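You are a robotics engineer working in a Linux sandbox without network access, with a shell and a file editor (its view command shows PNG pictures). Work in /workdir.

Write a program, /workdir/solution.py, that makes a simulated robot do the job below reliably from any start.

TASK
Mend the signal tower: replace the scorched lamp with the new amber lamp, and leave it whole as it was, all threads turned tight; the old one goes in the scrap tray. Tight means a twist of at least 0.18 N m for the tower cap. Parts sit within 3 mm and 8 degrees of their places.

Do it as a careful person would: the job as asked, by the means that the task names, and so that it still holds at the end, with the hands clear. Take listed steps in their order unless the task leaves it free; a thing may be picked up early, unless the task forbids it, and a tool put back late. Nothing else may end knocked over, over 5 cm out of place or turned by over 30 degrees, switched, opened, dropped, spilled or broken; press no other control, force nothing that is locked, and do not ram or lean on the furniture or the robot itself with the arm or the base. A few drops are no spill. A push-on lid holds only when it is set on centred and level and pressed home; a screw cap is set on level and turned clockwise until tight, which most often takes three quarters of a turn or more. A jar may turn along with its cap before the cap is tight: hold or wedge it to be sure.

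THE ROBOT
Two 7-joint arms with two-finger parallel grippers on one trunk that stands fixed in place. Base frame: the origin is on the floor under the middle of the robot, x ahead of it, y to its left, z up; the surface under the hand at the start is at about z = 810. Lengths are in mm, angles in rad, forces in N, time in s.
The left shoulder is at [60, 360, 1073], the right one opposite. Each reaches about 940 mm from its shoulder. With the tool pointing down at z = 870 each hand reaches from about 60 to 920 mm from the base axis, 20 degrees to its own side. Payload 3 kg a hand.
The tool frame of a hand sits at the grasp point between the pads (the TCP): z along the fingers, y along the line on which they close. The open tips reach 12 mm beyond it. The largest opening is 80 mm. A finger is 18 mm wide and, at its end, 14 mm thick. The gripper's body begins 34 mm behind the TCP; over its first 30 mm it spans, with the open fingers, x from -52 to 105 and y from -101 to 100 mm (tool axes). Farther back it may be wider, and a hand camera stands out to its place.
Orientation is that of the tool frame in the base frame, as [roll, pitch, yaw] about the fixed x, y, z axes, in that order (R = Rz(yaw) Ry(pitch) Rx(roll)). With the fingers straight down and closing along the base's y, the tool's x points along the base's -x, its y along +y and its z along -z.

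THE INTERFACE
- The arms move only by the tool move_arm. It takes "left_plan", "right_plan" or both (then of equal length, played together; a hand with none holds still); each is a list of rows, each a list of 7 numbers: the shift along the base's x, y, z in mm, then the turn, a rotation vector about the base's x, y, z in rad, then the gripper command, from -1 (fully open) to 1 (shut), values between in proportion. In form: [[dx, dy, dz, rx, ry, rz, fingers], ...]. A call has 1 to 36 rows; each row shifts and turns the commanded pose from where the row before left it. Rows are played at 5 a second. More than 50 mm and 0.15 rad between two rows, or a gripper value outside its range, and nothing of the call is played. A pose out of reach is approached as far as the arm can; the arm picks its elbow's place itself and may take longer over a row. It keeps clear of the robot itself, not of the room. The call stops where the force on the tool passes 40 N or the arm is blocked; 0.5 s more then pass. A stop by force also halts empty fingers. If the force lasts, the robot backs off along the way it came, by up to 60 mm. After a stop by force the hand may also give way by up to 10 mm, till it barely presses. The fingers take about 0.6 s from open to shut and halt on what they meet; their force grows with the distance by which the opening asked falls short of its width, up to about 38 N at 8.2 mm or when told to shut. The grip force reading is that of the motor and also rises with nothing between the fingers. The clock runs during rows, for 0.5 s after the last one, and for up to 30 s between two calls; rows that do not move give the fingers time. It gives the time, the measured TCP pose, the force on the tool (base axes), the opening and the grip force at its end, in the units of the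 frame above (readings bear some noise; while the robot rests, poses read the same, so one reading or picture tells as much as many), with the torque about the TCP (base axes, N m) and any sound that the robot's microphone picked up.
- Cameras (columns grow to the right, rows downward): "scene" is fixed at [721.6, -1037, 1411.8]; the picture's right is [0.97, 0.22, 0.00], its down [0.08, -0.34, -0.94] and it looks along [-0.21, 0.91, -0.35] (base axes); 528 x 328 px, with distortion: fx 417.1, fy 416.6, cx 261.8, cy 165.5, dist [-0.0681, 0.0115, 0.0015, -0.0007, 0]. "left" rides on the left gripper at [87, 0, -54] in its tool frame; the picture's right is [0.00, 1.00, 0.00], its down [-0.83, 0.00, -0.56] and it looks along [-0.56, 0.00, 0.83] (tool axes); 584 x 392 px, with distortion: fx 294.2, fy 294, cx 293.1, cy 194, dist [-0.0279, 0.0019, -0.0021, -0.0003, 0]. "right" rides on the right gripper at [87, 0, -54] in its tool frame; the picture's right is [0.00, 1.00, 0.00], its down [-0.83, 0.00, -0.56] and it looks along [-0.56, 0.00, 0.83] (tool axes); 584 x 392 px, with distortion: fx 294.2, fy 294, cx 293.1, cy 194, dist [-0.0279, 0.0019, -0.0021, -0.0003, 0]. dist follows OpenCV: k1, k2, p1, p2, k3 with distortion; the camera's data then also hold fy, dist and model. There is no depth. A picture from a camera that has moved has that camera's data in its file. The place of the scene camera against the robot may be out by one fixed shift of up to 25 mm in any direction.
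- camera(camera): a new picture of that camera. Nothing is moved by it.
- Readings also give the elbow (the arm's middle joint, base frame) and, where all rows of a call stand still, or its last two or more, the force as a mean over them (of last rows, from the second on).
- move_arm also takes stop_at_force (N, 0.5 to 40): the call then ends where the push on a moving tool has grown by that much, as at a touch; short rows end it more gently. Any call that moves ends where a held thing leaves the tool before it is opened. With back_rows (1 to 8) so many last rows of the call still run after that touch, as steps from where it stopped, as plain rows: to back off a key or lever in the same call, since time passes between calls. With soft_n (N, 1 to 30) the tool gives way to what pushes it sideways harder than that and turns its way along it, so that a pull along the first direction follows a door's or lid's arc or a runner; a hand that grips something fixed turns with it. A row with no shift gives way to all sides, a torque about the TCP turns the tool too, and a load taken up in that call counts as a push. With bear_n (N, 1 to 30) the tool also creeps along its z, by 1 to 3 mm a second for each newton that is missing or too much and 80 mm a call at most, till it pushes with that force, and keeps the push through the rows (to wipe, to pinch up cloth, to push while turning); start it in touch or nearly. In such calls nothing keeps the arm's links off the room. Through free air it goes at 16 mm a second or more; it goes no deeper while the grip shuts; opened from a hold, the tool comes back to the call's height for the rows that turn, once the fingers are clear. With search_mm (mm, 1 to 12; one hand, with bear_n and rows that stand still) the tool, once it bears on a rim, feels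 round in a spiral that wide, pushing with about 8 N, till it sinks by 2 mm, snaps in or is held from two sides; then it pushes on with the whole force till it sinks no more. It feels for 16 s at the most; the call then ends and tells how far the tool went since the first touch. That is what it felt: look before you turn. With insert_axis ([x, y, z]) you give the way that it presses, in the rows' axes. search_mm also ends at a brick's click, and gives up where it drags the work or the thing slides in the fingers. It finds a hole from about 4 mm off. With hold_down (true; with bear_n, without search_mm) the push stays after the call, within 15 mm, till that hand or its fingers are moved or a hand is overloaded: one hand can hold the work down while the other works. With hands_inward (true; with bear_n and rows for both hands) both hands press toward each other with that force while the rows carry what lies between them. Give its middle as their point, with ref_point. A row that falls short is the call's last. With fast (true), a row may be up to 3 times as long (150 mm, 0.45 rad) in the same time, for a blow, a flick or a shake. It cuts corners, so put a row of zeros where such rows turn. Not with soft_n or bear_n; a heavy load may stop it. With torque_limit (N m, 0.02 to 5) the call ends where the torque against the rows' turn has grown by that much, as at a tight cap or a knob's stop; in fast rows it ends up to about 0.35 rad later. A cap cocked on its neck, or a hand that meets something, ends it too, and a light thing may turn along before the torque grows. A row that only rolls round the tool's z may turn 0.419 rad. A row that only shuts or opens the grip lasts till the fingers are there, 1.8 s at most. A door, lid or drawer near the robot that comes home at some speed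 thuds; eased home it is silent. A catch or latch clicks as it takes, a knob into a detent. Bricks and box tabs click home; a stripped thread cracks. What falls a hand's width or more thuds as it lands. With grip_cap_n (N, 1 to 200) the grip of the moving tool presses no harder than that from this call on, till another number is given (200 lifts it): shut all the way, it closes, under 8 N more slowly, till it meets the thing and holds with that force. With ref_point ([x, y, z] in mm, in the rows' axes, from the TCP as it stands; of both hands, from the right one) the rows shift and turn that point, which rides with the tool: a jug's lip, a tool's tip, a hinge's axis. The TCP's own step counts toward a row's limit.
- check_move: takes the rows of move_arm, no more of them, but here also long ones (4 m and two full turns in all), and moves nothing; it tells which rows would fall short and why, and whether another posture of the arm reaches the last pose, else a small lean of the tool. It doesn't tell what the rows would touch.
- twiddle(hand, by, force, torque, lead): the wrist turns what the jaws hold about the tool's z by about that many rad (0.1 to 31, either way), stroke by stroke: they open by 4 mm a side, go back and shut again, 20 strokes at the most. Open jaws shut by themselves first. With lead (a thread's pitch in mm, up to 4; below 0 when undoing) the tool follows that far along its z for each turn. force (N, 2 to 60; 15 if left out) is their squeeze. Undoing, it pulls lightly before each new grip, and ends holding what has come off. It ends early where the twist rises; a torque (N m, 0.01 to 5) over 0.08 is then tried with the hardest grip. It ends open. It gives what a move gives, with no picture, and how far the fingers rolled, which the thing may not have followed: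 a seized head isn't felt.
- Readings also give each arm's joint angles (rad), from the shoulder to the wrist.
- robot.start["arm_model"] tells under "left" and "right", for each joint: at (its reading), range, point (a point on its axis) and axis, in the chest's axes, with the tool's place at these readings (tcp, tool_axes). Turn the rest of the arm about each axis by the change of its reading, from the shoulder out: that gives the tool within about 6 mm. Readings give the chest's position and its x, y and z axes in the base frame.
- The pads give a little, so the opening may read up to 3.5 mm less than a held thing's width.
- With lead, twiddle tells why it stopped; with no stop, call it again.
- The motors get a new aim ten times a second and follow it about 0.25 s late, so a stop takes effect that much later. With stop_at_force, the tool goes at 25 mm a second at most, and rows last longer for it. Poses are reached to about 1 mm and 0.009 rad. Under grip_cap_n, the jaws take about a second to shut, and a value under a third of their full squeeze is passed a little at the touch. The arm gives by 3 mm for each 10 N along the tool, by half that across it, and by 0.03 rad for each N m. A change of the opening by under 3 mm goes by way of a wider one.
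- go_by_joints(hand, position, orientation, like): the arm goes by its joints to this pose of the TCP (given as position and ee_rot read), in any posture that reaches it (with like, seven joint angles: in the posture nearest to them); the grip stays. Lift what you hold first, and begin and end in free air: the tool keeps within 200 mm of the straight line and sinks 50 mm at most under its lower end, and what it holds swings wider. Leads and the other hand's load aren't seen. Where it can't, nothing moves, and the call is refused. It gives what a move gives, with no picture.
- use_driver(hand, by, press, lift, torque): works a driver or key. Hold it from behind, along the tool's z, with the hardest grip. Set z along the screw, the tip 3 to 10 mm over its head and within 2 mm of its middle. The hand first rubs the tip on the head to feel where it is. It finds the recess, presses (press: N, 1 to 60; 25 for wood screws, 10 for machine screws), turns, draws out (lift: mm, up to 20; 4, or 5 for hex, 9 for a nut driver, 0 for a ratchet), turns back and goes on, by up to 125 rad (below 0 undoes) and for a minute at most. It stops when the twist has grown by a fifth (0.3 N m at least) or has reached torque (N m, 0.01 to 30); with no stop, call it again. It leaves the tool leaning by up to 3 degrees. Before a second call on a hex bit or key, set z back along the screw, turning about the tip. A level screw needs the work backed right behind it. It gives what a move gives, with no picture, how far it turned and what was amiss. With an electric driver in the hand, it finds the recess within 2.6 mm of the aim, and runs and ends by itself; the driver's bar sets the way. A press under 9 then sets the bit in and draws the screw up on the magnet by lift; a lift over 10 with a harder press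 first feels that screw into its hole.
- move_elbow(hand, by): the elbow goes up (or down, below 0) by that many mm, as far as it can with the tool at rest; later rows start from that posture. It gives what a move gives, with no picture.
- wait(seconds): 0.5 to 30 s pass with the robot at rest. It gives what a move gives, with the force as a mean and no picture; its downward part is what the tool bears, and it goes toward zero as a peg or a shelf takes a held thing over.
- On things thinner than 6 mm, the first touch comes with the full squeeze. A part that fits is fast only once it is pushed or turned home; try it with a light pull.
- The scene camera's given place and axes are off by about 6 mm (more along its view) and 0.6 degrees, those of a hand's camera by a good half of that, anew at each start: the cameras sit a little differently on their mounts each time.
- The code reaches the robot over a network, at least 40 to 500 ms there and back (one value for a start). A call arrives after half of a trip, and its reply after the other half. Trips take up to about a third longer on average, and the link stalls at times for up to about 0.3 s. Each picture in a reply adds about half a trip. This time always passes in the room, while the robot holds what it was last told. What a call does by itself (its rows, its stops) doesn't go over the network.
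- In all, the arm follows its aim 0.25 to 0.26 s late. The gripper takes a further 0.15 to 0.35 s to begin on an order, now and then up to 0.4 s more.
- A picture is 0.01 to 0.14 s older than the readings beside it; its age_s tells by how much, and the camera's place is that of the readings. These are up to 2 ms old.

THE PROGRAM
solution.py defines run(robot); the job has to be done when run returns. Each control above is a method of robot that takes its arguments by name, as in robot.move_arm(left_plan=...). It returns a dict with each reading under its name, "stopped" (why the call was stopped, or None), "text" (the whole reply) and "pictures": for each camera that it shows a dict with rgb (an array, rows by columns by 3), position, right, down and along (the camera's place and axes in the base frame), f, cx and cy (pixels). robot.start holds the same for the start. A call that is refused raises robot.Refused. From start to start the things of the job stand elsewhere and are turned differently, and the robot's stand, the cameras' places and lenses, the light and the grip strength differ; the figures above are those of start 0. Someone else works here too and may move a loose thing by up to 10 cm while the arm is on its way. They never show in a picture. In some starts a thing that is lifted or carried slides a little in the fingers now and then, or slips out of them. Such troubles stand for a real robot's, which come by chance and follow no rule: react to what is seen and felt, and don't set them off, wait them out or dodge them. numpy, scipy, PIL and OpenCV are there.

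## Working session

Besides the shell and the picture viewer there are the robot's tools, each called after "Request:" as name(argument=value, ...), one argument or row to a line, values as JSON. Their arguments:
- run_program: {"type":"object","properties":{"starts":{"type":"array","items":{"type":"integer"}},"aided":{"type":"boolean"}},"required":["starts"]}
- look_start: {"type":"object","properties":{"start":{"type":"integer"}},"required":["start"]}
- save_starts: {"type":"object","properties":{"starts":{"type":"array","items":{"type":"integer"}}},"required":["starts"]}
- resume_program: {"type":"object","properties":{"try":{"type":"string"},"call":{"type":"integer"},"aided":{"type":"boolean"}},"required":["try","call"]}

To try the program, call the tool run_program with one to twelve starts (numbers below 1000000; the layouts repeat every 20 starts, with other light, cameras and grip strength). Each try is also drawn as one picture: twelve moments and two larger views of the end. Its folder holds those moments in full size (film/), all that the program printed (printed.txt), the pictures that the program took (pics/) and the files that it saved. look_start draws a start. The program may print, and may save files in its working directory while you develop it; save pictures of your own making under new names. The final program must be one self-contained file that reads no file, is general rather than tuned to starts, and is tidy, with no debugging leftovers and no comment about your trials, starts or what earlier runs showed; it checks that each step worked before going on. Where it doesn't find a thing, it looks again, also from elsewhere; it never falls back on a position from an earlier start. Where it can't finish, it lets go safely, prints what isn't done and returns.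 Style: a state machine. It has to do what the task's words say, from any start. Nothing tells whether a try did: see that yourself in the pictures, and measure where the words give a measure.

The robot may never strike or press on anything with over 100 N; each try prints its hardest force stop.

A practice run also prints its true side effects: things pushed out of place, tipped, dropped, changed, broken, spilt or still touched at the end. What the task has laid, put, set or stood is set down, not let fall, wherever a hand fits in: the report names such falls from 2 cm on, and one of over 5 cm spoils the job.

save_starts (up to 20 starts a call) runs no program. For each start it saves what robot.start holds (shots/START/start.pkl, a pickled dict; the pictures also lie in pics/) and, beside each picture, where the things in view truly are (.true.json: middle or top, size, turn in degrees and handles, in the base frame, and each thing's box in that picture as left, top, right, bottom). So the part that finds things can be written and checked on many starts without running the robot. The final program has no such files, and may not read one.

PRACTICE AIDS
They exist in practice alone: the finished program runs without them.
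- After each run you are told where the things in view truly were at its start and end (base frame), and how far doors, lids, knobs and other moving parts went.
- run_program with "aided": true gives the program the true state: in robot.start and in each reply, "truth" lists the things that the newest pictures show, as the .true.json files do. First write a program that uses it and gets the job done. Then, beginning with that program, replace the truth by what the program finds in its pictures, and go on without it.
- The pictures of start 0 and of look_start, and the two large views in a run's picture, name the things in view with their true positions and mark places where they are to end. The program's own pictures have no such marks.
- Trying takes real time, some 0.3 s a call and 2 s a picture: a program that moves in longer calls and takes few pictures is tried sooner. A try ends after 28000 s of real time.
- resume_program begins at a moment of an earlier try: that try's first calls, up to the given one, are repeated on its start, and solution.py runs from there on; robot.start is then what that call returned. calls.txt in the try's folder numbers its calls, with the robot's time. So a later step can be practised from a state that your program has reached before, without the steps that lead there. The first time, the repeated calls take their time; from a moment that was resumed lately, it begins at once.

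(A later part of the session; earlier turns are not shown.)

View /workdir/dev/m.png

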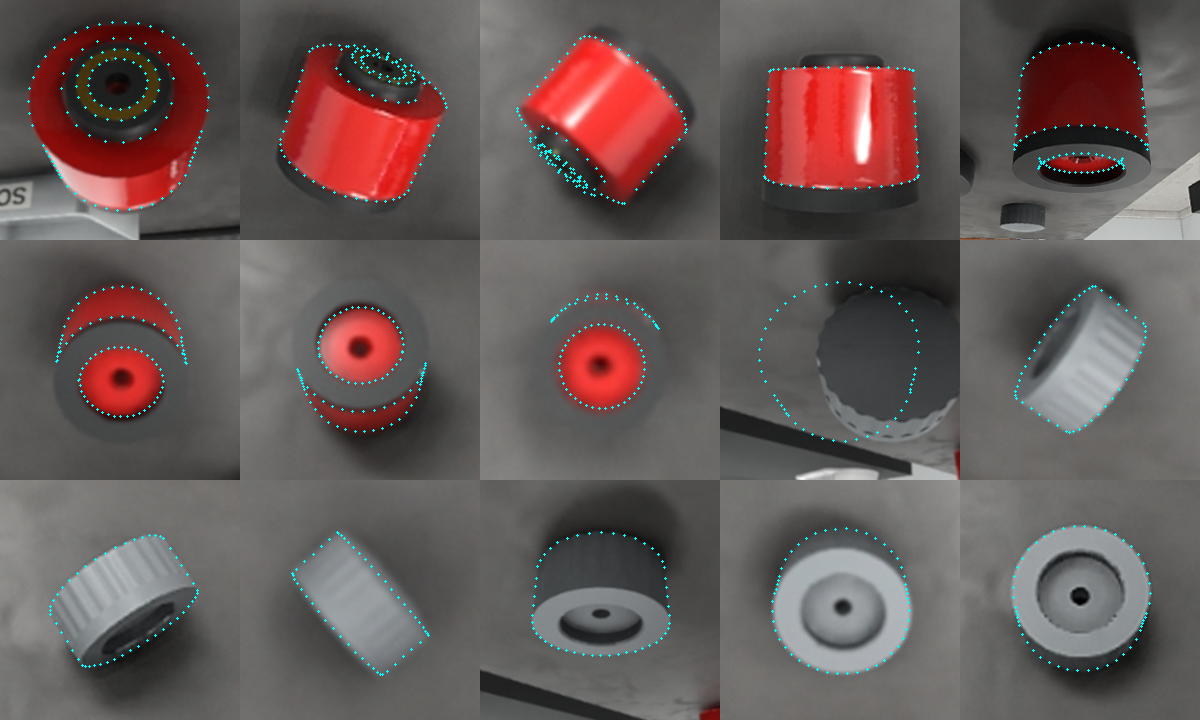

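```bash
cd /workdir; ls; wc -l src/*; cat dev/build.sh; cat src/00_head.py src/10_geom.py
```

```text
dev
pics
runs
shots
solution.py
src
start0
   35 src/00_head.py
  130 src/10_geom.py
  231 src/20_vision.py
  283 src/30_find.py
  115 src/40_room.py
  150 src/50_body.py
  183 src/60_plan.py
  585 src/70_job.py
  180 src/90_dev.py
 1892 total
#!/bin/bash
cd /workdir
if [ "$1" = final ]; then cat src/[0-8]*.py > solution.py; else cat src/[0-9]*.py $1 > solution.py; fi
python3 -m py_compile solution.py && rm -rf __pycache__
"""Mend the signal tower: swap the scorched lamp for the new amber one and screw the cap back on."""

import copy
from dataclasses import dataclass
from enum import Enum, auto
from itertools import combinations, product

import cv2
import numpy as np
from scipy import ndimage
from scipy.optimize import least_squares
from scipy.sparse.csgraph import dijkstra
from scipy.spatial.distance import cdist
from scipy.spatial.transform import Rotation

# Sizes of the things, in mm.
RADIUS = 25.0                # lamps and cap
LAMP_BODY = 38.0             # a lamp without its spigot: the pitch of the stack
SPIGOT_RADIUS, SPIGOT_HEIGHT, SOCKET_RADIUS = 15.0, 5.0, 15.8
CAP_HEIGHT, CAP_RIM = 24.0, 21.8
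LAMP_COUNT = 4
STACK_FOOT = 85.0            # the lowest lamp's foot above the desk
FOOT_RADIUS, FOOT_HEIGHT = 60.0, 15.0
ROD_RADIUS, ROD_TOP = 3.0, 253.5
THREAD_PITCH = 1.0
TRAY_HALF = np.array([65.0, 55.0])
TRAY_HEIGHT, TRAY_FLOOR = 30.0, 4.0
NOMINAL_DESK = 810.0
LOW_HEIGHT = 45.0            # flat clutter, such as a keyboard
UNKNOWN_HEIGHT = 360.0       # whatever is not seen to be bare desk or flat is taken to stand this high

JOINT_MARGIN = 0.1
HANDS = ("left", "right")


# ---------------------------------------------------------------- geometry

UP = np.array([0.0, 0.0, 1.0])


def unit(v):
    v = np.asarray(v, float)
    return v / np.maximum(np.linalg.norm(v, axis=-1, keepdims=True), 1e-9)


def turn(rotvec):
    return Rotation.from_rotvec(rotvec).as_matrix()


def turn_between(a, b):
    """Rotation vector that takes orientation a to orientation b."""
    return Rotation.from_matrix(b @ np.swapaxes(a, -1, -2)).as_rotvec()


def square_to(axis):
    """Two unit vectors at right angles to the axis and to each other."""
    u = unit(np.cross(axis, [0.0, 1.0, 0.0] if abs(axis[1]) < 0.9 else [1.0, 0.0, 0.0]))
    return u, np.cross(axis, u)


def tool_frame(heading, tilt):
    """Tool with its jaws level and its camera toward `heading`, leaning away from it by `tilt` (degrees)."""
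    h, t = np.broadcast_arrays(np.radians(heading), np.radians(tilt))
    x = np.stack([np.cos(t) * np.cos(h), np.cos(t) * np.sin(h), np.sin(t)], -1)
    z = np.stack([np.sin(t) * np.cos(h), np.sin(t) * np.sin(h), -np.cos(t)], -1)
    return np.stack([x, np.cross(z, x), z], -1)


def bar(a, b, radius):
    """A row of balls (x, y, z, radius) from a to b."""
    a, b = np.asarray(a, float), np.asarray(b, float)
    n = int(np.ceil(np.linalg.norm(b - a) / max(0.7 * radius, 7.0))) + 1
    return np.column_stack([np.linspace(a, b, n), np.full(n, float(radius))])


def hand_balls(opening):
    """The gripper with its camera, as balls in the tool frame."""
    bars = [bar((0, -84, z), (0, 84, z), 21) for z in (-58, -86)]
    bars += [bar((x, -94, -44), (x, 94, -44), 8) for x in (-12, 12)]
    bars += [bar((-43, -6, z), (-43, 6, z), 11) for z in (-55, -67, -78)]
    bars += [bar((28, 0, -98), (80, 0, -74), 7), bar((89, -4, -68), (89, 4, -68), 19)]
    bars += [bar((0, -100, -112), (0, 100, -112), 12)]
    for side in (-1, 1):
        y = side * opening / 2
        bars += [bar((x, y + side * 7, 4), (x, y + side * 7, -4), 7) for x in (-3.5, 3.5)]
        bars += [bar((0, y + side * 11, -13), (0, y + side * 16, -30), 10)]
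    return np.vstack(bars)


ROUGH_HAND = np.vstack([bar((0, -75, -75), (0, 75, -75), 48), bar((0, -35, 0), (0, 35, 0), 38), (85, 0, -70, 35)])


class Arm:
    """Kinematics of one arm for many postures at once, and the balls that cover its links."""

    def __init__(self, model, chest, chest_axes):
        axes = np.array(chest_axes, float)
        self.rest = np.array(model["at"])
        self.low, self.high = np.array(model["range"]).T
        self.points = np.array(model["point"]) @ axes + chest
        self.axes = unit(np.array(model["axis"]) @ axes)
        self.tcp = np.array(model["tcp"]) @ axes + chest
        self.tool = Rotation.from_matrix((np.array(model["tool_axes"]) @ axes).T).as_matrix()
        self.shoulder = self.points[0]
        self.cross = np.array([np.cross(np.eye(3), a) for a in self.axes])
        outward = np.sign(self.shoulder[1])
        elbow, wrist, side = self.points[3], self.points[5], -outward * self.axes[5]
        fore = self.axes[4] * np.sign(self.axes[4] @ (wrist - elbow))
        y, z = outward * self.tool[:, 1], self.tool[:, 2]
        self.link_balls = {
            2: bar(self.shoulder, self.points[2], 62),
            3: np.vstack([bar(elbow - 55 * self.axes[3], elbow + 55 * self.axes[3], 60),
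                          bar(elbow, wrist - 290 * fore, 60)]),
            4: np.vstack([bar(wrist - 290 * fore, wrist - 215 * fore + 10 * side, 58),
                          bar(wrist - 190 * fore + 40 * side, wrist - 130 * fore + 75 * side, 38),
                          bar(wrist - 130 * fore + 80 * side, wrist - 40 * fore + 88 * side, 36),
                          bar(wrist + 40 * side, wrist + 78 * side, 53)]),
            5: np.vstack([bar(wrist - 5 * side, wrist + 10 * side, 51),
                          bar(self.tcp - 250 * z, self.tcp - 190 * z, 47),
                          bar(wrist, self.tcp - 215 * z, 46)]),
            6: np.vstack([bar(self.tcp - 170 * z, self.tcp - 135 * z, 46),
                          bar(self.tcp - 135 * z + 35 * y, self.tcp - 133 * z + 66 * y, 25)]),
        }

    def links(self, q):
        """Rotation and shift of each link from where it stands at the rest readings."""
        angle = np.atleast_2d(q) - self.rest
        rot, shift, out = np.eye(3), np.zeros(3), []
        for j, k in enumerate(self.cross):
            a = angle[:, j, None, None]
            step = np.eye(3) + np.sin(a) * k + (1 - np.cos(a)) * (k @ k)
            shift = shift + (rot @ (self.points[j] - step @ self.points[j])[..., None])[..., 0]
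            rot = rot @ step
            out.append((rot, shift))
        return out

    def pose(self, q):
        rot, shift = self.links(q)[6]
        return rot @ self.tcp + shift, rot @ self.tool

    def solve(self, position, orientation, seed, rounds=40):
        """Postures near the seeds that reach the poses, and which of them do."""
        q = np.array(np.atleast_2d(seed), float)
        for i in range(rounds + 1):
            links = self.links(q)
            tcp = links[6][0] @ self.tcp + links[6][1]
            miss = np.hstack([(position - tcp) / 300, turn_between(links[6][0] @ self.tool, orientation)])
            size = np.linalg.norm(miss, axis=1)
            if i == rounds or size.max() < 5e-4:
                return q, size < 3e-3
            axes = np.stack([r @ a for (r, _), a in zip(links, self.axes)], 1)
            points = np.stack([r @ p + s for (r, s), p in zip(links, self.points)], 1)
            jac = np.concatenate([np.cross(axes, tcp[:, None] - points) / 300, axes], 2)
            miss *= np.minimum(1, 0.5 / np.maximum(size, 1e-9))[:, None]
            normal = np.swapaxes(jac, 1, 2) @ jac + 2e-3 * np.eye(6)
            step = (jac @ np.linalg.solve(normal, miss[..., None]))[..., 0]
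            q = np.clip(q + step, self.low + JOINT_MARGIN, self.high - JOINT_MARGIN)

    def balls(self, q, in_tool):
        """Centres and radii of the arm's balls and of those in `in_tool`."""
        links = self.links(q)
        groups = list(self.link_balls.items())
        groups.append((6, np.column_stack([in_tool[:, :3] @ self.tool.T + self.tcp, in_tool[:, 3]])))
        centres = [b[:, :3] @ np.swapaxes(links[j][0], 1, 2) + links[j][1][:, None] for j, b in groups]
        return np.concatenate(centres, 1), np.concatenate([b[:, 3] for _, b in groups])
```

```bash
cd /workdir; cat src/20_vision.py src/30_find.py
```

```text
# ---------------------------------------------------------------- pictures

HUES = {"red": (0, 14), "amber": (33, 17), "green": (135, 35), "blue": (222, 22)}


class View:
    """A picture and its camera; `mount` corrects the given place (3 shifts, 3 turns, in camera axes)."""

    def __init__(self, picture, mount):
        self.rgb = np.asarray(picture["rgb"], np.uint8)
        self.given = np.array(picture["position"], float)
        axes = np.column_stack([picture["right"], picture["down"], picture["along"]])
        self.given_axes = Rotation.from_matrix(axes).as_matrix()
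        self.focal = np.array([picture["f"], picture.get("fy", picture["f"])])
        self.centre = np.array([picture["cx"], picture["cy"]])
        self.dist = np.array(picture.get("dist", np.zeros(5)), float)
        self.mount = mount
        soft = cv2.GaussianBlur(self.rgb.astype(np.float32), (0, 0), 0.7)
        self.grey = soft.mean(2)
        self.vivid = 2 * soft.max(2) - soft.min(2)
        self.hsv = cv2.cvtColor(soft, cv2.COLOR_RGB2HSV)
        tint = cv2.GaussianBlur((soft[..., 2] - soft[..., 0]) / (self.grey + 10), (0, 0), 1.0)
        self.bluish = np.clip(60 + 600 * (tint - np.median(tint)), 0, 160)      # the same in light and in shade
        self.hidden = np.zeros(self.grey.shape, np.uint8)

    @property
    def eye(self):
        return self.given + self.given_axes @ self.mount[:3]

    @property
    def axes(self):
        return self.given_axes @ turn(self.mount[3:])

    def project(self, points):
        """Pixels of points; those far outside the field of view land far outside the picture."""
        local = (points - self.eye) @ self.axes
        depth = np.maximum(local[..., 2], 1e-3)
        x, y = np.clip(local[..., 0] / depth, -1.8, 1.8), np.clip(local[..., 1] / depth, -1.3, 1.3)
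        k1, k2, p1, p2, k3 = self.dist
        r = x * x + y * y
        gain = 1 + r * (k1 + r * (k2 + r * k3))
        bent = np.stack([x * gain + 2 * p1 * x * y + p2 * (r + 2 * x * x),
                         y * gain + 2 * p2 * x * y + p1 * (r + 2 * y * y)], -1)
        return bent * self.focal + self.centre

    @staticmethod
    def read(image, pixels):
        return ndimage.map_coordinates(image, [pixels[..., 1], pixels[..., 0]], np.float32, order=1, mode="nearest")

    def shows(self, pixels):
        rows, columns = self.grey.shape
        inside = (pixels > 2).all(-1) & (pixels[..., 0] < columns - 3) & (pixels[..., 1] < rows - 3)
        return inside & (self.read(self.hidden, pixels) == 0)

    def shows_whole(self, shape, foot, axis):
        """Whether a thing in this pose would be near, and nearly all in sight."""
        points, _, _, facing = shape.edges(foot[None], axis[None], self.eye)
        return np.linalg.norm(foot - self.eye) < 520 and self.shows(self.project(points[facing])).mean() > 0.8

    def cover(self, balls):
        """Mask of the pixels behind which the balls lie."""
        mask = np.zeros(self.grey.shape, np.uint8)
        angle = np.linspace(0, 2 * np.pi, 12, endpoint=False)[:, None]
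        for *centre, radius in balls:
            sight = centre - self.eye
            reach = np.linalg.norm(sight)
            if reach > 1.3 * radius and sight @ self.axes[:, 2] > 0.35 * reach:
                u, v = square_to(sight / reach)
                rim = centre + 1.04 * radius / np.sqrt(1 - (radius / reach) ** 2) * (np.cos(angle) * u + np.sin(angle) * v)
                cv2.fillConvexPoly(mask, np.round(self.project(rim)).astype(np.int32), 1)
        return mask

    def behind(self, balls):
        """The same view, with what the balls cover left out."""
        view = copy.copy(self)
        view.hidden = self.hidden | self.cover(balls)
        return view

    def coloured(self, colour=None):
        """Mask of the pixels with a lamp's colour (any strong colour if none is named)."""
        hue, saturation, value = np.moveaxis(self.hsv, 2, 0)
        mask = (saturation > 0.42) & (saturation * value > 28)
        if colour:
            middle, spread = HUES[colour]
            mask &= np.abs((hue - middle + 180) % 360 - 180) < spread
        return mask.astype(np.uint8)


# A ring edge: radius, height, the end that it belongs to (1: top, -1: bottom), the part of it that shows, and where
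# its brighter side lies (outward, upward). "wall" shows where the wall faces the camera, and "crest" too while that
# end is turned away. While the end is in sight "face" shows all round, "near" where the wall does, "far" elsewhere.
LAMP_WALL = [(RADIUS, 5.2, -1, "wall", (0, 1))]
LAMP_JOINT = [(RADIUS, LAMP_BODY - 0.4, 1, "wall", (0, -1))]
LAMP_TOP = [(RADIUS, LAMP_BODY, 1, "far", (-1, 0)),
            (RADIUS, LAMP_BODY, 1, "crest", (0, -1)),
            (SPIGOT_RADIUS, LAMP_BODY, 1, "near", (1, 0)),
            (SPIGOT_RADIUS, LAMP_BODY + SPIGOT_HEIGHT, 1, "far", (1, 0)),
            (11.1, LAMP_BODY + SPIGOT_HEIGHT, 1, "face", (-1, 0)),
            (7.9, LAMP_BODY + SPIGOT_HEIGHT, 1, "face", (1, 0))]
SOCKET = [(SOCKET_RADIUS, 0.0, -1, "near", (-1, 0)), (SOCKET_RADIUS, SPIGOT_HEIGHT, -1, "far", (-1, 0))]
CAP_TOP = [(RADIUS, CAP_RIM, 1, "face", (-1, 0)), (RADIUS, CAP_RIM, 1, "crest", (0, -1))]
CAP_FOOT = [(RADIUS, 0.0, -1, "face", (-1, 0)), (RADIUS, 0.0, -1, "crest", (0, 1))]


class Round:
    """The edges of a round thing: its rings, and the outline of its walls between pairs of heights.

    They are sought in the named image of a view. A grey thing may be the lighter or the darker side of any edge.
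    """

    def __init__(self, rings, walls, image="vivid", grey=False):
        self.rings, self.walls, self.image, self.grey = rings, walls, image, grey

    def edges(self, foot, axis, eye):
        """Points, tangents, directions to the brighter side and visibility, for a batch of poses."""
        sight = eye - foot
        height = (sight * axis).sum(-1, keepdims=True)
        across = sight - height * axis
        reach = np.linalg.norm(across, axis=-1, keepdims=True)
        toward, axis, foot = unit(across)[:, None], axis[:, None], foot[:, None]
        side = np.cross(axis, toward)
        found = []
        for radius, z, end, part, (outward, upward) in self.rings:
            angle = np.linspace(0, 2 * np.pi, 40 if radius > SPIGOT_RADIUS else 20, endpoint=False)[:, None]
            radial = np.cos(angle) * toward + np.sin(angle) * side
            facing = reach * np.cos(angle.T) > radius
            beyond = end * (height - z) > 0
            shown = {"wall": facing, "crest": facing & ~beyond, "face": beyond & (facing | True),
                     "near": beyond & facing, "far": beyond & ~facing}[part]
            found.append((foot + z * axis + radius * radial, np.cross(axis, radial),
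                          outward * radial + upward * axis, shown))
        cos = np.minimum(RADIUS / np.maximum(reach, 1e-6), 1)[:, None]
        for low, high in self.walls:
            z = np.arange(low, high, 4.0)[:, None]
            for sign in (-1, 1):
                radial = cos * toward + sign * np.sqrt(1 - cos * cos) * side
                points = foot + z * axis + RADIUS * radial
                found.append((points, axis + 0 * points, -radial + 0 * points, (reach > 1.6 * RADIUS) & (z.T > 0)))
        return [np.concatenate(column, 1) for column in zip(*found)]


def stack_shape(lamps, capped):
    """The edges of a stack of lamps, with heights counted from the lowest lamp's foot."""
    def raised(rings, level):
        return [(radius, z + level * LAMP_BODY, *rest) for radius, z, *rest in rings]

    rings = [ring for level in range(lamps) for ring in raised(LAMP_WALL, level)]
    rings += [ring for level in range(lamps - (not capped)) for ring in raised(LAMP_JOINT, level)]
    rings += raised(CAP_TOP, lamps) if capped else raised(LAMP_TOP, lamps - 1)
    return Round(rings, [(level * LAMP_BODY + 8, (level + 1) * LAMP_BODY - 2) for level in range(lamps)])


LAMP = Round(LAMP_WALL + LAMP_TOP + SOCKET, [(8, LAMP_BODY - 2)])
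CAP = Round(CAP_FOOT + CAP_TOP, [(2, CAP_RIM)], grey=True)
CAP_OUTLINE = Round([(*ring, part.replace("face", "far"), side) for *ring, part, side in CAP.rings], CAP.walls, "bluish")


class Tray:
    """The outline of the tray; its axis is the direction of the long sides."""

    image, grey = "vivid", False

    @staticmethod
    def edges(foot, axis, eye):
        across = np.cross(UP, axis)[:, None]
        foot, axis, found = foot[:, None], axis[:, None], []
        for out, along, (depth, length) in ((axis, across, TRAY_HALF), (across, axis, TRAY_HALF[::-1])):
            for outward in (-out, out):
                facing = ((eye - foot) * outward).sum(-1, keepdims=True) > depth
                points = foot + depth * outward + np.linspace(10 - length, length - 10, 20)[:, None] * along
                found.append((points + ~facing * TRAY_HEIGHT * UP, along + 0 * points, 0 * points - outward,
                              np.ones(points.shape[:2], bool)))
        return [np.concatenate(column, 1) for column in zip(*found)]


def edge_pixels(view, shape, foot, axis):
    """Pixels of a shape's edges, their normals toward the brighter side, and which of them show."""
    points, along, bright, shown = shape.edges(np.atleast_2d(foot), np.atleast_2d(axis), view.eye)
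    pixels = view.project(points)
    normal = unit(view.project(points + 0.2 * along) - pixels)[..., ::-1] * [1, -1]
    normal *= np.sign(((view.project(points + 0.2 * bright) - pixels) * normal).sum(-1, keepdims=True))
    return pixels, normal, shown & view.shows(pixels)


def edge_support(view, shape, foot, axis, step=1.5):
    """For a batch of poses: the share of the edges that the picture bears out, and how many show."""
    pixels, normal, shown = edge_pixels(view, shape, foot, axis)
    dark, bright = (view.read(getattr(view, shape.image), pixels + side * step * normal) for side in (-1, 1))
    contrast = (bright - dark) / (bright + dark + 30)
    contrast = np.clip(np.abs(contrast) / 0.06 if shape.grey else contrast / 0.15, -0.5, 1)
    return (contrast * shown).sum(1) / np.maximum(shown.sum(1), 12), shown.sum(1)


def trace_edges(view, shape, foot, axis, reach):
    """Seek each edge along its normal: pixels found, normals, which were found, and how many were sought."""
    pixels, normal, shown = (a[0] for a in edge_pixels(view, shape, foot, axis))
    offsets = np.arange(-reach - 1, reach + 1.01, 0.5)
    profile = view.read(getattr(view, shape.image), pixels[:, None] + offsets[:, None] * normal[:, None])
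    rise = profile[:, 2:] - profile[:, :-2]
    rise = np.abs(rise) if shape.grey else rise
    offsets = offsets[1:-1]
    peak = (rise[:, 1:-1] >= rise[:, :-2]) & (rise[:, 1:-1] > rise[:, 2:])
    worth = np.where(peak, rise[:, 1:-1], 0) * np.exp(-0.5 * (offsets[1:-1] / (0.8 * reach)) ** 2)
    best, rows = worth.argmax(1) + 1, np.arange(len(pixels))
    before, top, after = rise[rows, best - 1], rise[rows, best], rise[rows, best + 1]
    shift = offsets[best] + 0.25 * (before - after) / np.minimum(before - 2 * top + after, -1e-6)
    found = shown & (worth.max(1) > 0) & (top > 2.5 + 0.02 * profile.mean(1))
    return pixels + shift[:, None] * normal, normal, found, shown.sum()


def fit_edges(views, shape, place, start, spread, reaches=(6, 4, 2.5, 2)):
    """Fit the numbers that `place` turns into (foot, axis); `spread` is how far each may stray from zero.

    Returns them with the share of the visible edges that are then found where they should be.
    """
    def misses(x):
        foot, axis = place(x)
        out = []
        for view, (pixels, normal, found, _) in zip(views, traces):
            points = shape.edges(foot[None], axis[None], view.eye)[0][0]
            out.append(((view.project(points) - pixels) * normal).sum(1)[found])
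        return np.concatenate(out)

    x, spread = np.array(start, float), np.array(spread, float)
    for reach in reaches:
        traces = [trace_edges(view, shape, *place(x), reach) for view in views]
        x = least_squares(lambda v: np.concatenate([misses(v), 0.3 * v / spread]), x, x_scale=spread,
                          loss="cauchy", f_scale=0.25 * reach, max_nfev=15).x
    return x, (np.abs(misses(x)) < 1.3).sum() / max(sum(trace[3] for trace in traces), 36)


# ---------------------------------------------------------------- finding things

MOUNT_ERROR = np.array([3.0, 3.0, 4.0, 0.005, 0.005, 0.005])
CELL = 4.0
GRID = np.stack(np.meshgrid(np.arange(100, 1100, CELL), np.arange(-800, 800, CELL), indexing="ij"), -1)


def overhead(view, image, z):
    """An image redrawn on the grid at the level z, and the cells that it shows."""
    pixels = view.project(np.dstack([GRID, np.full(GRID.shape[:2], z)]))
    return view.read(image, pixels), view.shows(pixels)


def at_cells(values, xy):
    """Values of the grid at these places."""
    cells = np.moveaxis((xy - GRID[0, 0]) / CELL, -1, 0)
    return ndimage.map_coordinates(values, cells, order=1, mode="nearest")


def peaks(score, least, count, apart=30):
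    """Cells of the highest local maxima."""
    score, found = score.copy(), []
    while len(found) < count and score.max() > least:
        cell = np.unravel_index(score.argmax(), score.shape)
        found.append(cell)
        score[np.linalg.norm(GRID - GRID[cell], axis=-1) < apart] = least
    return found


def best_nearby(views, shape, foot, axes, reach, step):
    """Of the poses on a level grid round `foot`, with any of the axes, the one that the views bear out best."""
    offsets = np.arange(-reach, reach + step / 2, step)
    shifts = np.stack(np.meshgrid(offsets, offsets, [0.0]), -1).reshape(-1, 3)
    feet, axes = np.repeat(foot + shifts, len(axes), 0), np.tile(axes, (len(shifts), 1))
    best = sum(edge_support(view, shape, feet, axes, 2.0)[0] for view in views).argmax()
    return feet[best], axes[best]


def fit_standing(views, shape, foot, spread):
    """Foot of an upright thing near the given one, and the share of its edges found."""
    shift, share = fit_edges(views, shape, lambda x: (foot + x, UP), np.zeros(3), spread)
    return foot + shift, share


def wall_points(foot, axis, eye):
    """Points on the side of a lamp that faces the eye."""
    toward = unit(np.cross(axis, np.cross(eye - foot, axis)))
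    angle, z = (a.reshape(-1, 1) for a in np.meshgrid(np.linspace(-1, 1, 13), np.linspace(11, 32, 6)))
    return foot + z * axis + RADIUS * (np.cos(angle) * toward + np.sin(angle) * np.cross(axis, toward))


def read_lamp(views, foot):
    """Colour of the lamp that stands here (None if there is none) and the share of its side that is burnt dark."""
    shares, dark = {colour: [] for colour in HUES}, []
    for view in views:
        pixels = view.project(wall_points(foot, UP, view.eye))
        pixels = pixels[view.shows(pixels)]
        if len(pixels) > 30:
            for colour in HUES:
                shares[colour].append(view.read(view.coloured(colour), pixels).mean())
            value = view.read(view.hsv[..., 2], pixels)
            dark.append((value < 0.5 * np.percentile(value, 80)).mean())
    if not dark:
        return None, 0.0
    colour = max(shares, key=lambda name: np.mean(shares[name]))
    return colour if np.mean(shares[colour]) > 0.3 else None, np.mean(dark)


def find_tower(views):
    """Foot of the stack of lamps: where a column of strong colours stands in all the views."""
    score = 0
    for view in views:
        mask = view.coloured()
        for z in NOMINAL_DESK + STACK_FOOT + np.linspace(12, LAMP_COUNT * LAMP_BODY - 12, 8):
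            coloured, shown = overhead(view, mask, z)
            score = score + shown * (coloured - 0.4)
    for cell in peaks(ndimage.gaussian_filter(score, 2.5), 2.5, 4):
        foot, shape = np.append(GRID[cell], NOMINAL_DESK + STACK_FOOT), stack_shape(LAMP_COUNT, True)
        for view in views:
            near = fit_standing([view], shape, best_nearby([view], shape, foot, [UP], 24, 3)[0], [5, 5, 1])
            colours = {read_lamp([view], near[0] + level * LAMP_BODY * UP)[0] for level in range(LAMP_COUNT)}
            if near[1] > 0.5 and len(colours - {None}) >= LAMP_COUNT - 1:
                return near[0]
    return None


def calibrate(views, mounts, foot):
    """Foot of the whole tower, or None. The cameras' mounts are corrected (in place) so that the views agree on it."""
    shape, height, seen = stack_shape(LAMP_COUNT, True), 3 * LAMP_BODY, []
    for view in views:
        near = best_nearby([view], shape, foot, [UP], 18, 2)[0]

        def place(x):
            axis = unit([x[3], x[4], 1])
            return near + x[:3] + height * (UP - axis), axis

        x, share = fit_edges([view], shape, place, np.zeros(5), [5, 5, 5, 0.01, 0.01], (9, 6, 4, 2.5, 2))
        if share > 0.65:
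            seen.append((view, (near + x[:3] + height * UP - view.eye) @ view.axes, place(x)[1] @ view.axes))
    if len(seen) < len(views) - 1:
        return None

    def misses(x):
        for mount, values in zip(mounts, x[3:].reshape(-1, 6)):
            mount[:] = values
        out = [mount / MOUNT_ERROR for mount in mounts]
        for view, point, axis in seen:
            out += [(view.eye + view.axes @ point - height * UP - x[:3]) / 0.8, (view.axes @ axis - UP) / 0.004]
        return np.concatenate(out)

    x = least_squares(misses, np.concatenate([foot, *mounts]), x_scale="jac").x
    return x[:3] if np.abs(misses(x)).max() < 6 else None


def bare_desk(views, tower, desk, least):
    """Cells that at least so many views show as the plain surface on which the tower stands, or as its shaded fringe."""
    votes = np.zeros(GRID.shape[:2], int)
    round_tower = np.abs(np.linalg.norm(GRID - tower[:2], axis=-1) - FOOT_RADIUS - 45) < 35
    for view in views:
        tone, shown = overhead(view, np.log(view.grey + 10), desk)
        shown &= overhead(view, view.coloured(), desk)[0] == 0
        slope = ndimage.gaussian_gradient_magnitude(tone, 0.8)
        plain = shown & (slope < 0.05)
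        if (plain & round_tower).sum() > 300:
            tone = tone - np.median(tone[plain & round_tower])
            labels, count = ndimage.label(ndimage.binary_opening(plain & (tone > -0.72) & (tone < 0.5), iterations=2))
            surface = (np.bincount(labels[plain & round_tower], minlength=count + 1) > 40)[labels] & (labels > 0)
            fringe = shown & (slope < 0.11) & (tone > -0.95) & (tone < 0.7)
            votes += ndimage.binary_dilation(surface, iterations=6, mask=fringe)
    return votes >= least


def low_clutter(views, desk):
    """Wide patches whose pattern is the same in the views from all sides when they are redrawn at a low level."""
    def local(values):
        return ndimage.gaussian_filter(values, 3.0)

    best = np.zeros(GRID.shape[:2])
    for z in desk + np.arange(0, LOW_HEIGHT - 10, 3.0):
        patterns = []
        for view in views:
            tone, shown = overhead(view, cv2.GaussianBlur(np.log(view.grey + 10), (0, 0), 1.0), z)
            detail = (tone - ndimage.gaussian_filter(tone, 1.5)) * shown
            patterns.append((view.eye, detail / np.sqrt(local(detail ** 2) + 0.015 ** 2), shown))
        likeness, pairs = 0, 0
        for (eye_a, a, shown_a), (eye_b, b, shown_b) in combinations(patterns, 2):
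            if np.linalg.norm(eye_a - eye_b) > 70:
                likeness, pairs = likeness + local(a * b), pairs + local(1.0 * (shown_a & shown_b))
        best = np.maximum(best, likeness / (pairs + 0.5))
    return ndimage.binary_opening(best > 0.45, np.ones((3, 3)), iterations=8)


def light_patches(view, z, inner, outer, where=True):
    """Places among the cells `where` that are lighter at the inner radius than at the outer, nearly all round."""
    tone, shown = overhead(view, np.log(view.vivid + 15), z)
    steps = []
    for angle in np.radians(np.arange(0, 360, 22.5)):
        near, far = (np.round(r / CELL * np.array([np.cos(angle), np.sin(angle)])).astype(int) for r in (inner, outer))
        steps.append((np.roll(tone, near, (0, 1)) - np.roll(tone, far, (0, 1))) * np.roll(shown, far, (0, 1)))
    score = np.sort(np.minimum(steps, 0.4), 0)[:8].mean(0)
    return [GRID[cell] for cell in peaks(score * (shown & where), 0.03, 4)]


def fit_tray(view, foot, axis):
    """Foot and long axis of the tray near the given ones, or None if it isn't there."""
    def place(x):
        return foot + [x[0], x[1], 0], turn(x[2] * UP) @ axis

    found = place(fit_edges([view], Tray, place, np.zeros(3), [10, 10, 0.2])[0])
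    support, shown = edge_support(view, Tray, *found, 2.0)
    return found if support[0] > 0.85 and shown[0] > 55 else None


def find_tray(view, desk):
    """Foot and long axis of the tray, or None."""
    axes = [turn(angle * UP)[:, 0] for angle in np.radians(np.arange(0, 180, 7.5))]
    for xy in light_patches(view, desk + TRAY_HEIGHT / 2, 36, 100):
        found = fit_tray(view, *best_nearby([view], Tray, np.append(xy, desk), axes, 16, 4))
        if found:
            return found
    return None


@dataclass(eq=False)
class Part:
    """A lamp or the cap (which has no colour). Its foot is None while its place is unknown or a hand holds it."""

    name: str
    colour: str = None
    foot: np.ndarray = None
    axis: np.ndarray = None

    @property
    def height(self):
        return LAMP_BODY + SPIGOT_HEIGHT if self.colour else CAP_HEIGHT

    @property
    def waist(self):
        """Height at which it is gripped when it stands."""
        return 27.0 if self.colour else 16.0

    def shape(self, at_rest=True):
        return LAMP if self.colour else CAP_OUTLINE if at_rest else CAP

    @property
    def middle(self):
        return self.foot + self.height / 2 * self.axis

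    def rise(self, axis):
        """Height of its middle above what it rests on."""
        steep = np.minimum(np.abs(axis[..., 2:]), 1)
        return steep * self.height / 2 + np.sqrt(1 - steep * steep) * RADIUS

    def foot_over(self, place, axis):
        """Its foot when it rests on a place with its axis so."""
        return place + self.rise(axis) * UP - self.height / 2 * axis

    def balls(self, foot, axis):
        return np.append(foot + self.height / 2 * axis, np.hypot(RADIUS, self.height / 2))[None]

    def has_colour_at(self, view, foot, axis):
        """Whether the picture has this part's colour (for the cap: none) where it would be in this pose."""
        z, angle = (a.reshape(-1, 1) for a in np.meshgrid([0.3, 0.5, 0.7], np.linspace(0, 2 * np.pi, 12)))
        u, v = square_to(axis)
        body = foot + z * self.height * axis + 0.8 * RADIUS * (np.cos(angle) * u + np.sin(angle) * v)
        coloured = view.read(view.coloured(self.colour), view.project(body)).mean()
        return coloured > 0.12 if self.colour else coloured < 0.1


def fit_part(view, part, foot, axis):
    """Pose of a part at rest near the given one, and the share of its edges found there."""
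    lying = abs(axis[2]) < 0.5

    def place(x):
        swung = turn(lying * x[3] * UP) @ axis
        return foot + x[:3] + part.height / 2 * (axis - swung), swung

    x, share = fit_edges([view], part.shape(), place, np.zeros(4), [5, 5, 0.02, 0.2])
    return (*place(x), share * part.has_colour_at(view, *place(x)))


def find_part(view, part, desk, where):
    """Pose of a part that stands or lies on these cells of the desk, or None."""
    if part.colour:
        coloured, shown = overhead(view, view.coloured(part.colour), desk + RADIUS)
        places = [GRID[cell] for cell in peaks(ndimage.gaussian_filter(1.0 * coloured * shown * where, 15 / CELL), 0.15, 3)]
    else:
        places = light_patches(view, desk + CAP_RIM, RADIUS - 6, RADIUS + 6, where)
    for xy in places:
        *pose, share = fit_part(view, part, *best_nearby([view], part.shape(), np.append(xy, desk), [UP], 21, 1.5))
        if share > 0.7:
            return pose
    return None


def fit_stack(view, stack, foot):
    """Foot of a stack of these parts near the given one, and the share of its edges found."""
    lamps = sum(bool(part.colour) for part in stack)
    foot, share = fit_standing([view], stack_shape(lamps, lamps < len(stack)), foot, [5, 5, 0.01])
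    return foot, share * stack[-1].has_colour_at(view, foot + (len(stack) - 1) * LAMP_BODY * UP, UP)


def fit_held(view, part, tool, foot, axis):
    """Foot and axis in the tool frame of a part that may have slid or turned between the pads, and the share of its edges found."""
    position, orientation = tool

    def in_tool(x):
        pivot = turn(x[..., 3:] * [0, 1, 0])
        return pivot @ foot + x[..., :3], pivot @ axis

    def place(x):
        shifted, turned = in_tool(x)
        return position + shifted @ orientation.T, turned @ orientation.T

    slides, turns = np.arange(-12, 12.1, 1.5), np.radians(np.arange(-18, 19, 6))
    trials = np.stack(np.meshgrid(slides, [0.0], slides, turns), -1).reshape(-1, 4)
    support = edge_support(view, part.shape(False), *place(trials), 2.5)[0]
    start = trials[(support - np.linalg.norm(trials * [0.008, 0, 0.008, 0.4], axis=1)).argmax()]
    x, share = fit_edges([view], part.shape(False), lambda step: place(start + step), np.zeros(4),
                         [1, 0.3, 1, 0.003], (5, 3, 2))
    return (*in_tool((start + x) * [1, 0, 1, 1]), share)
```

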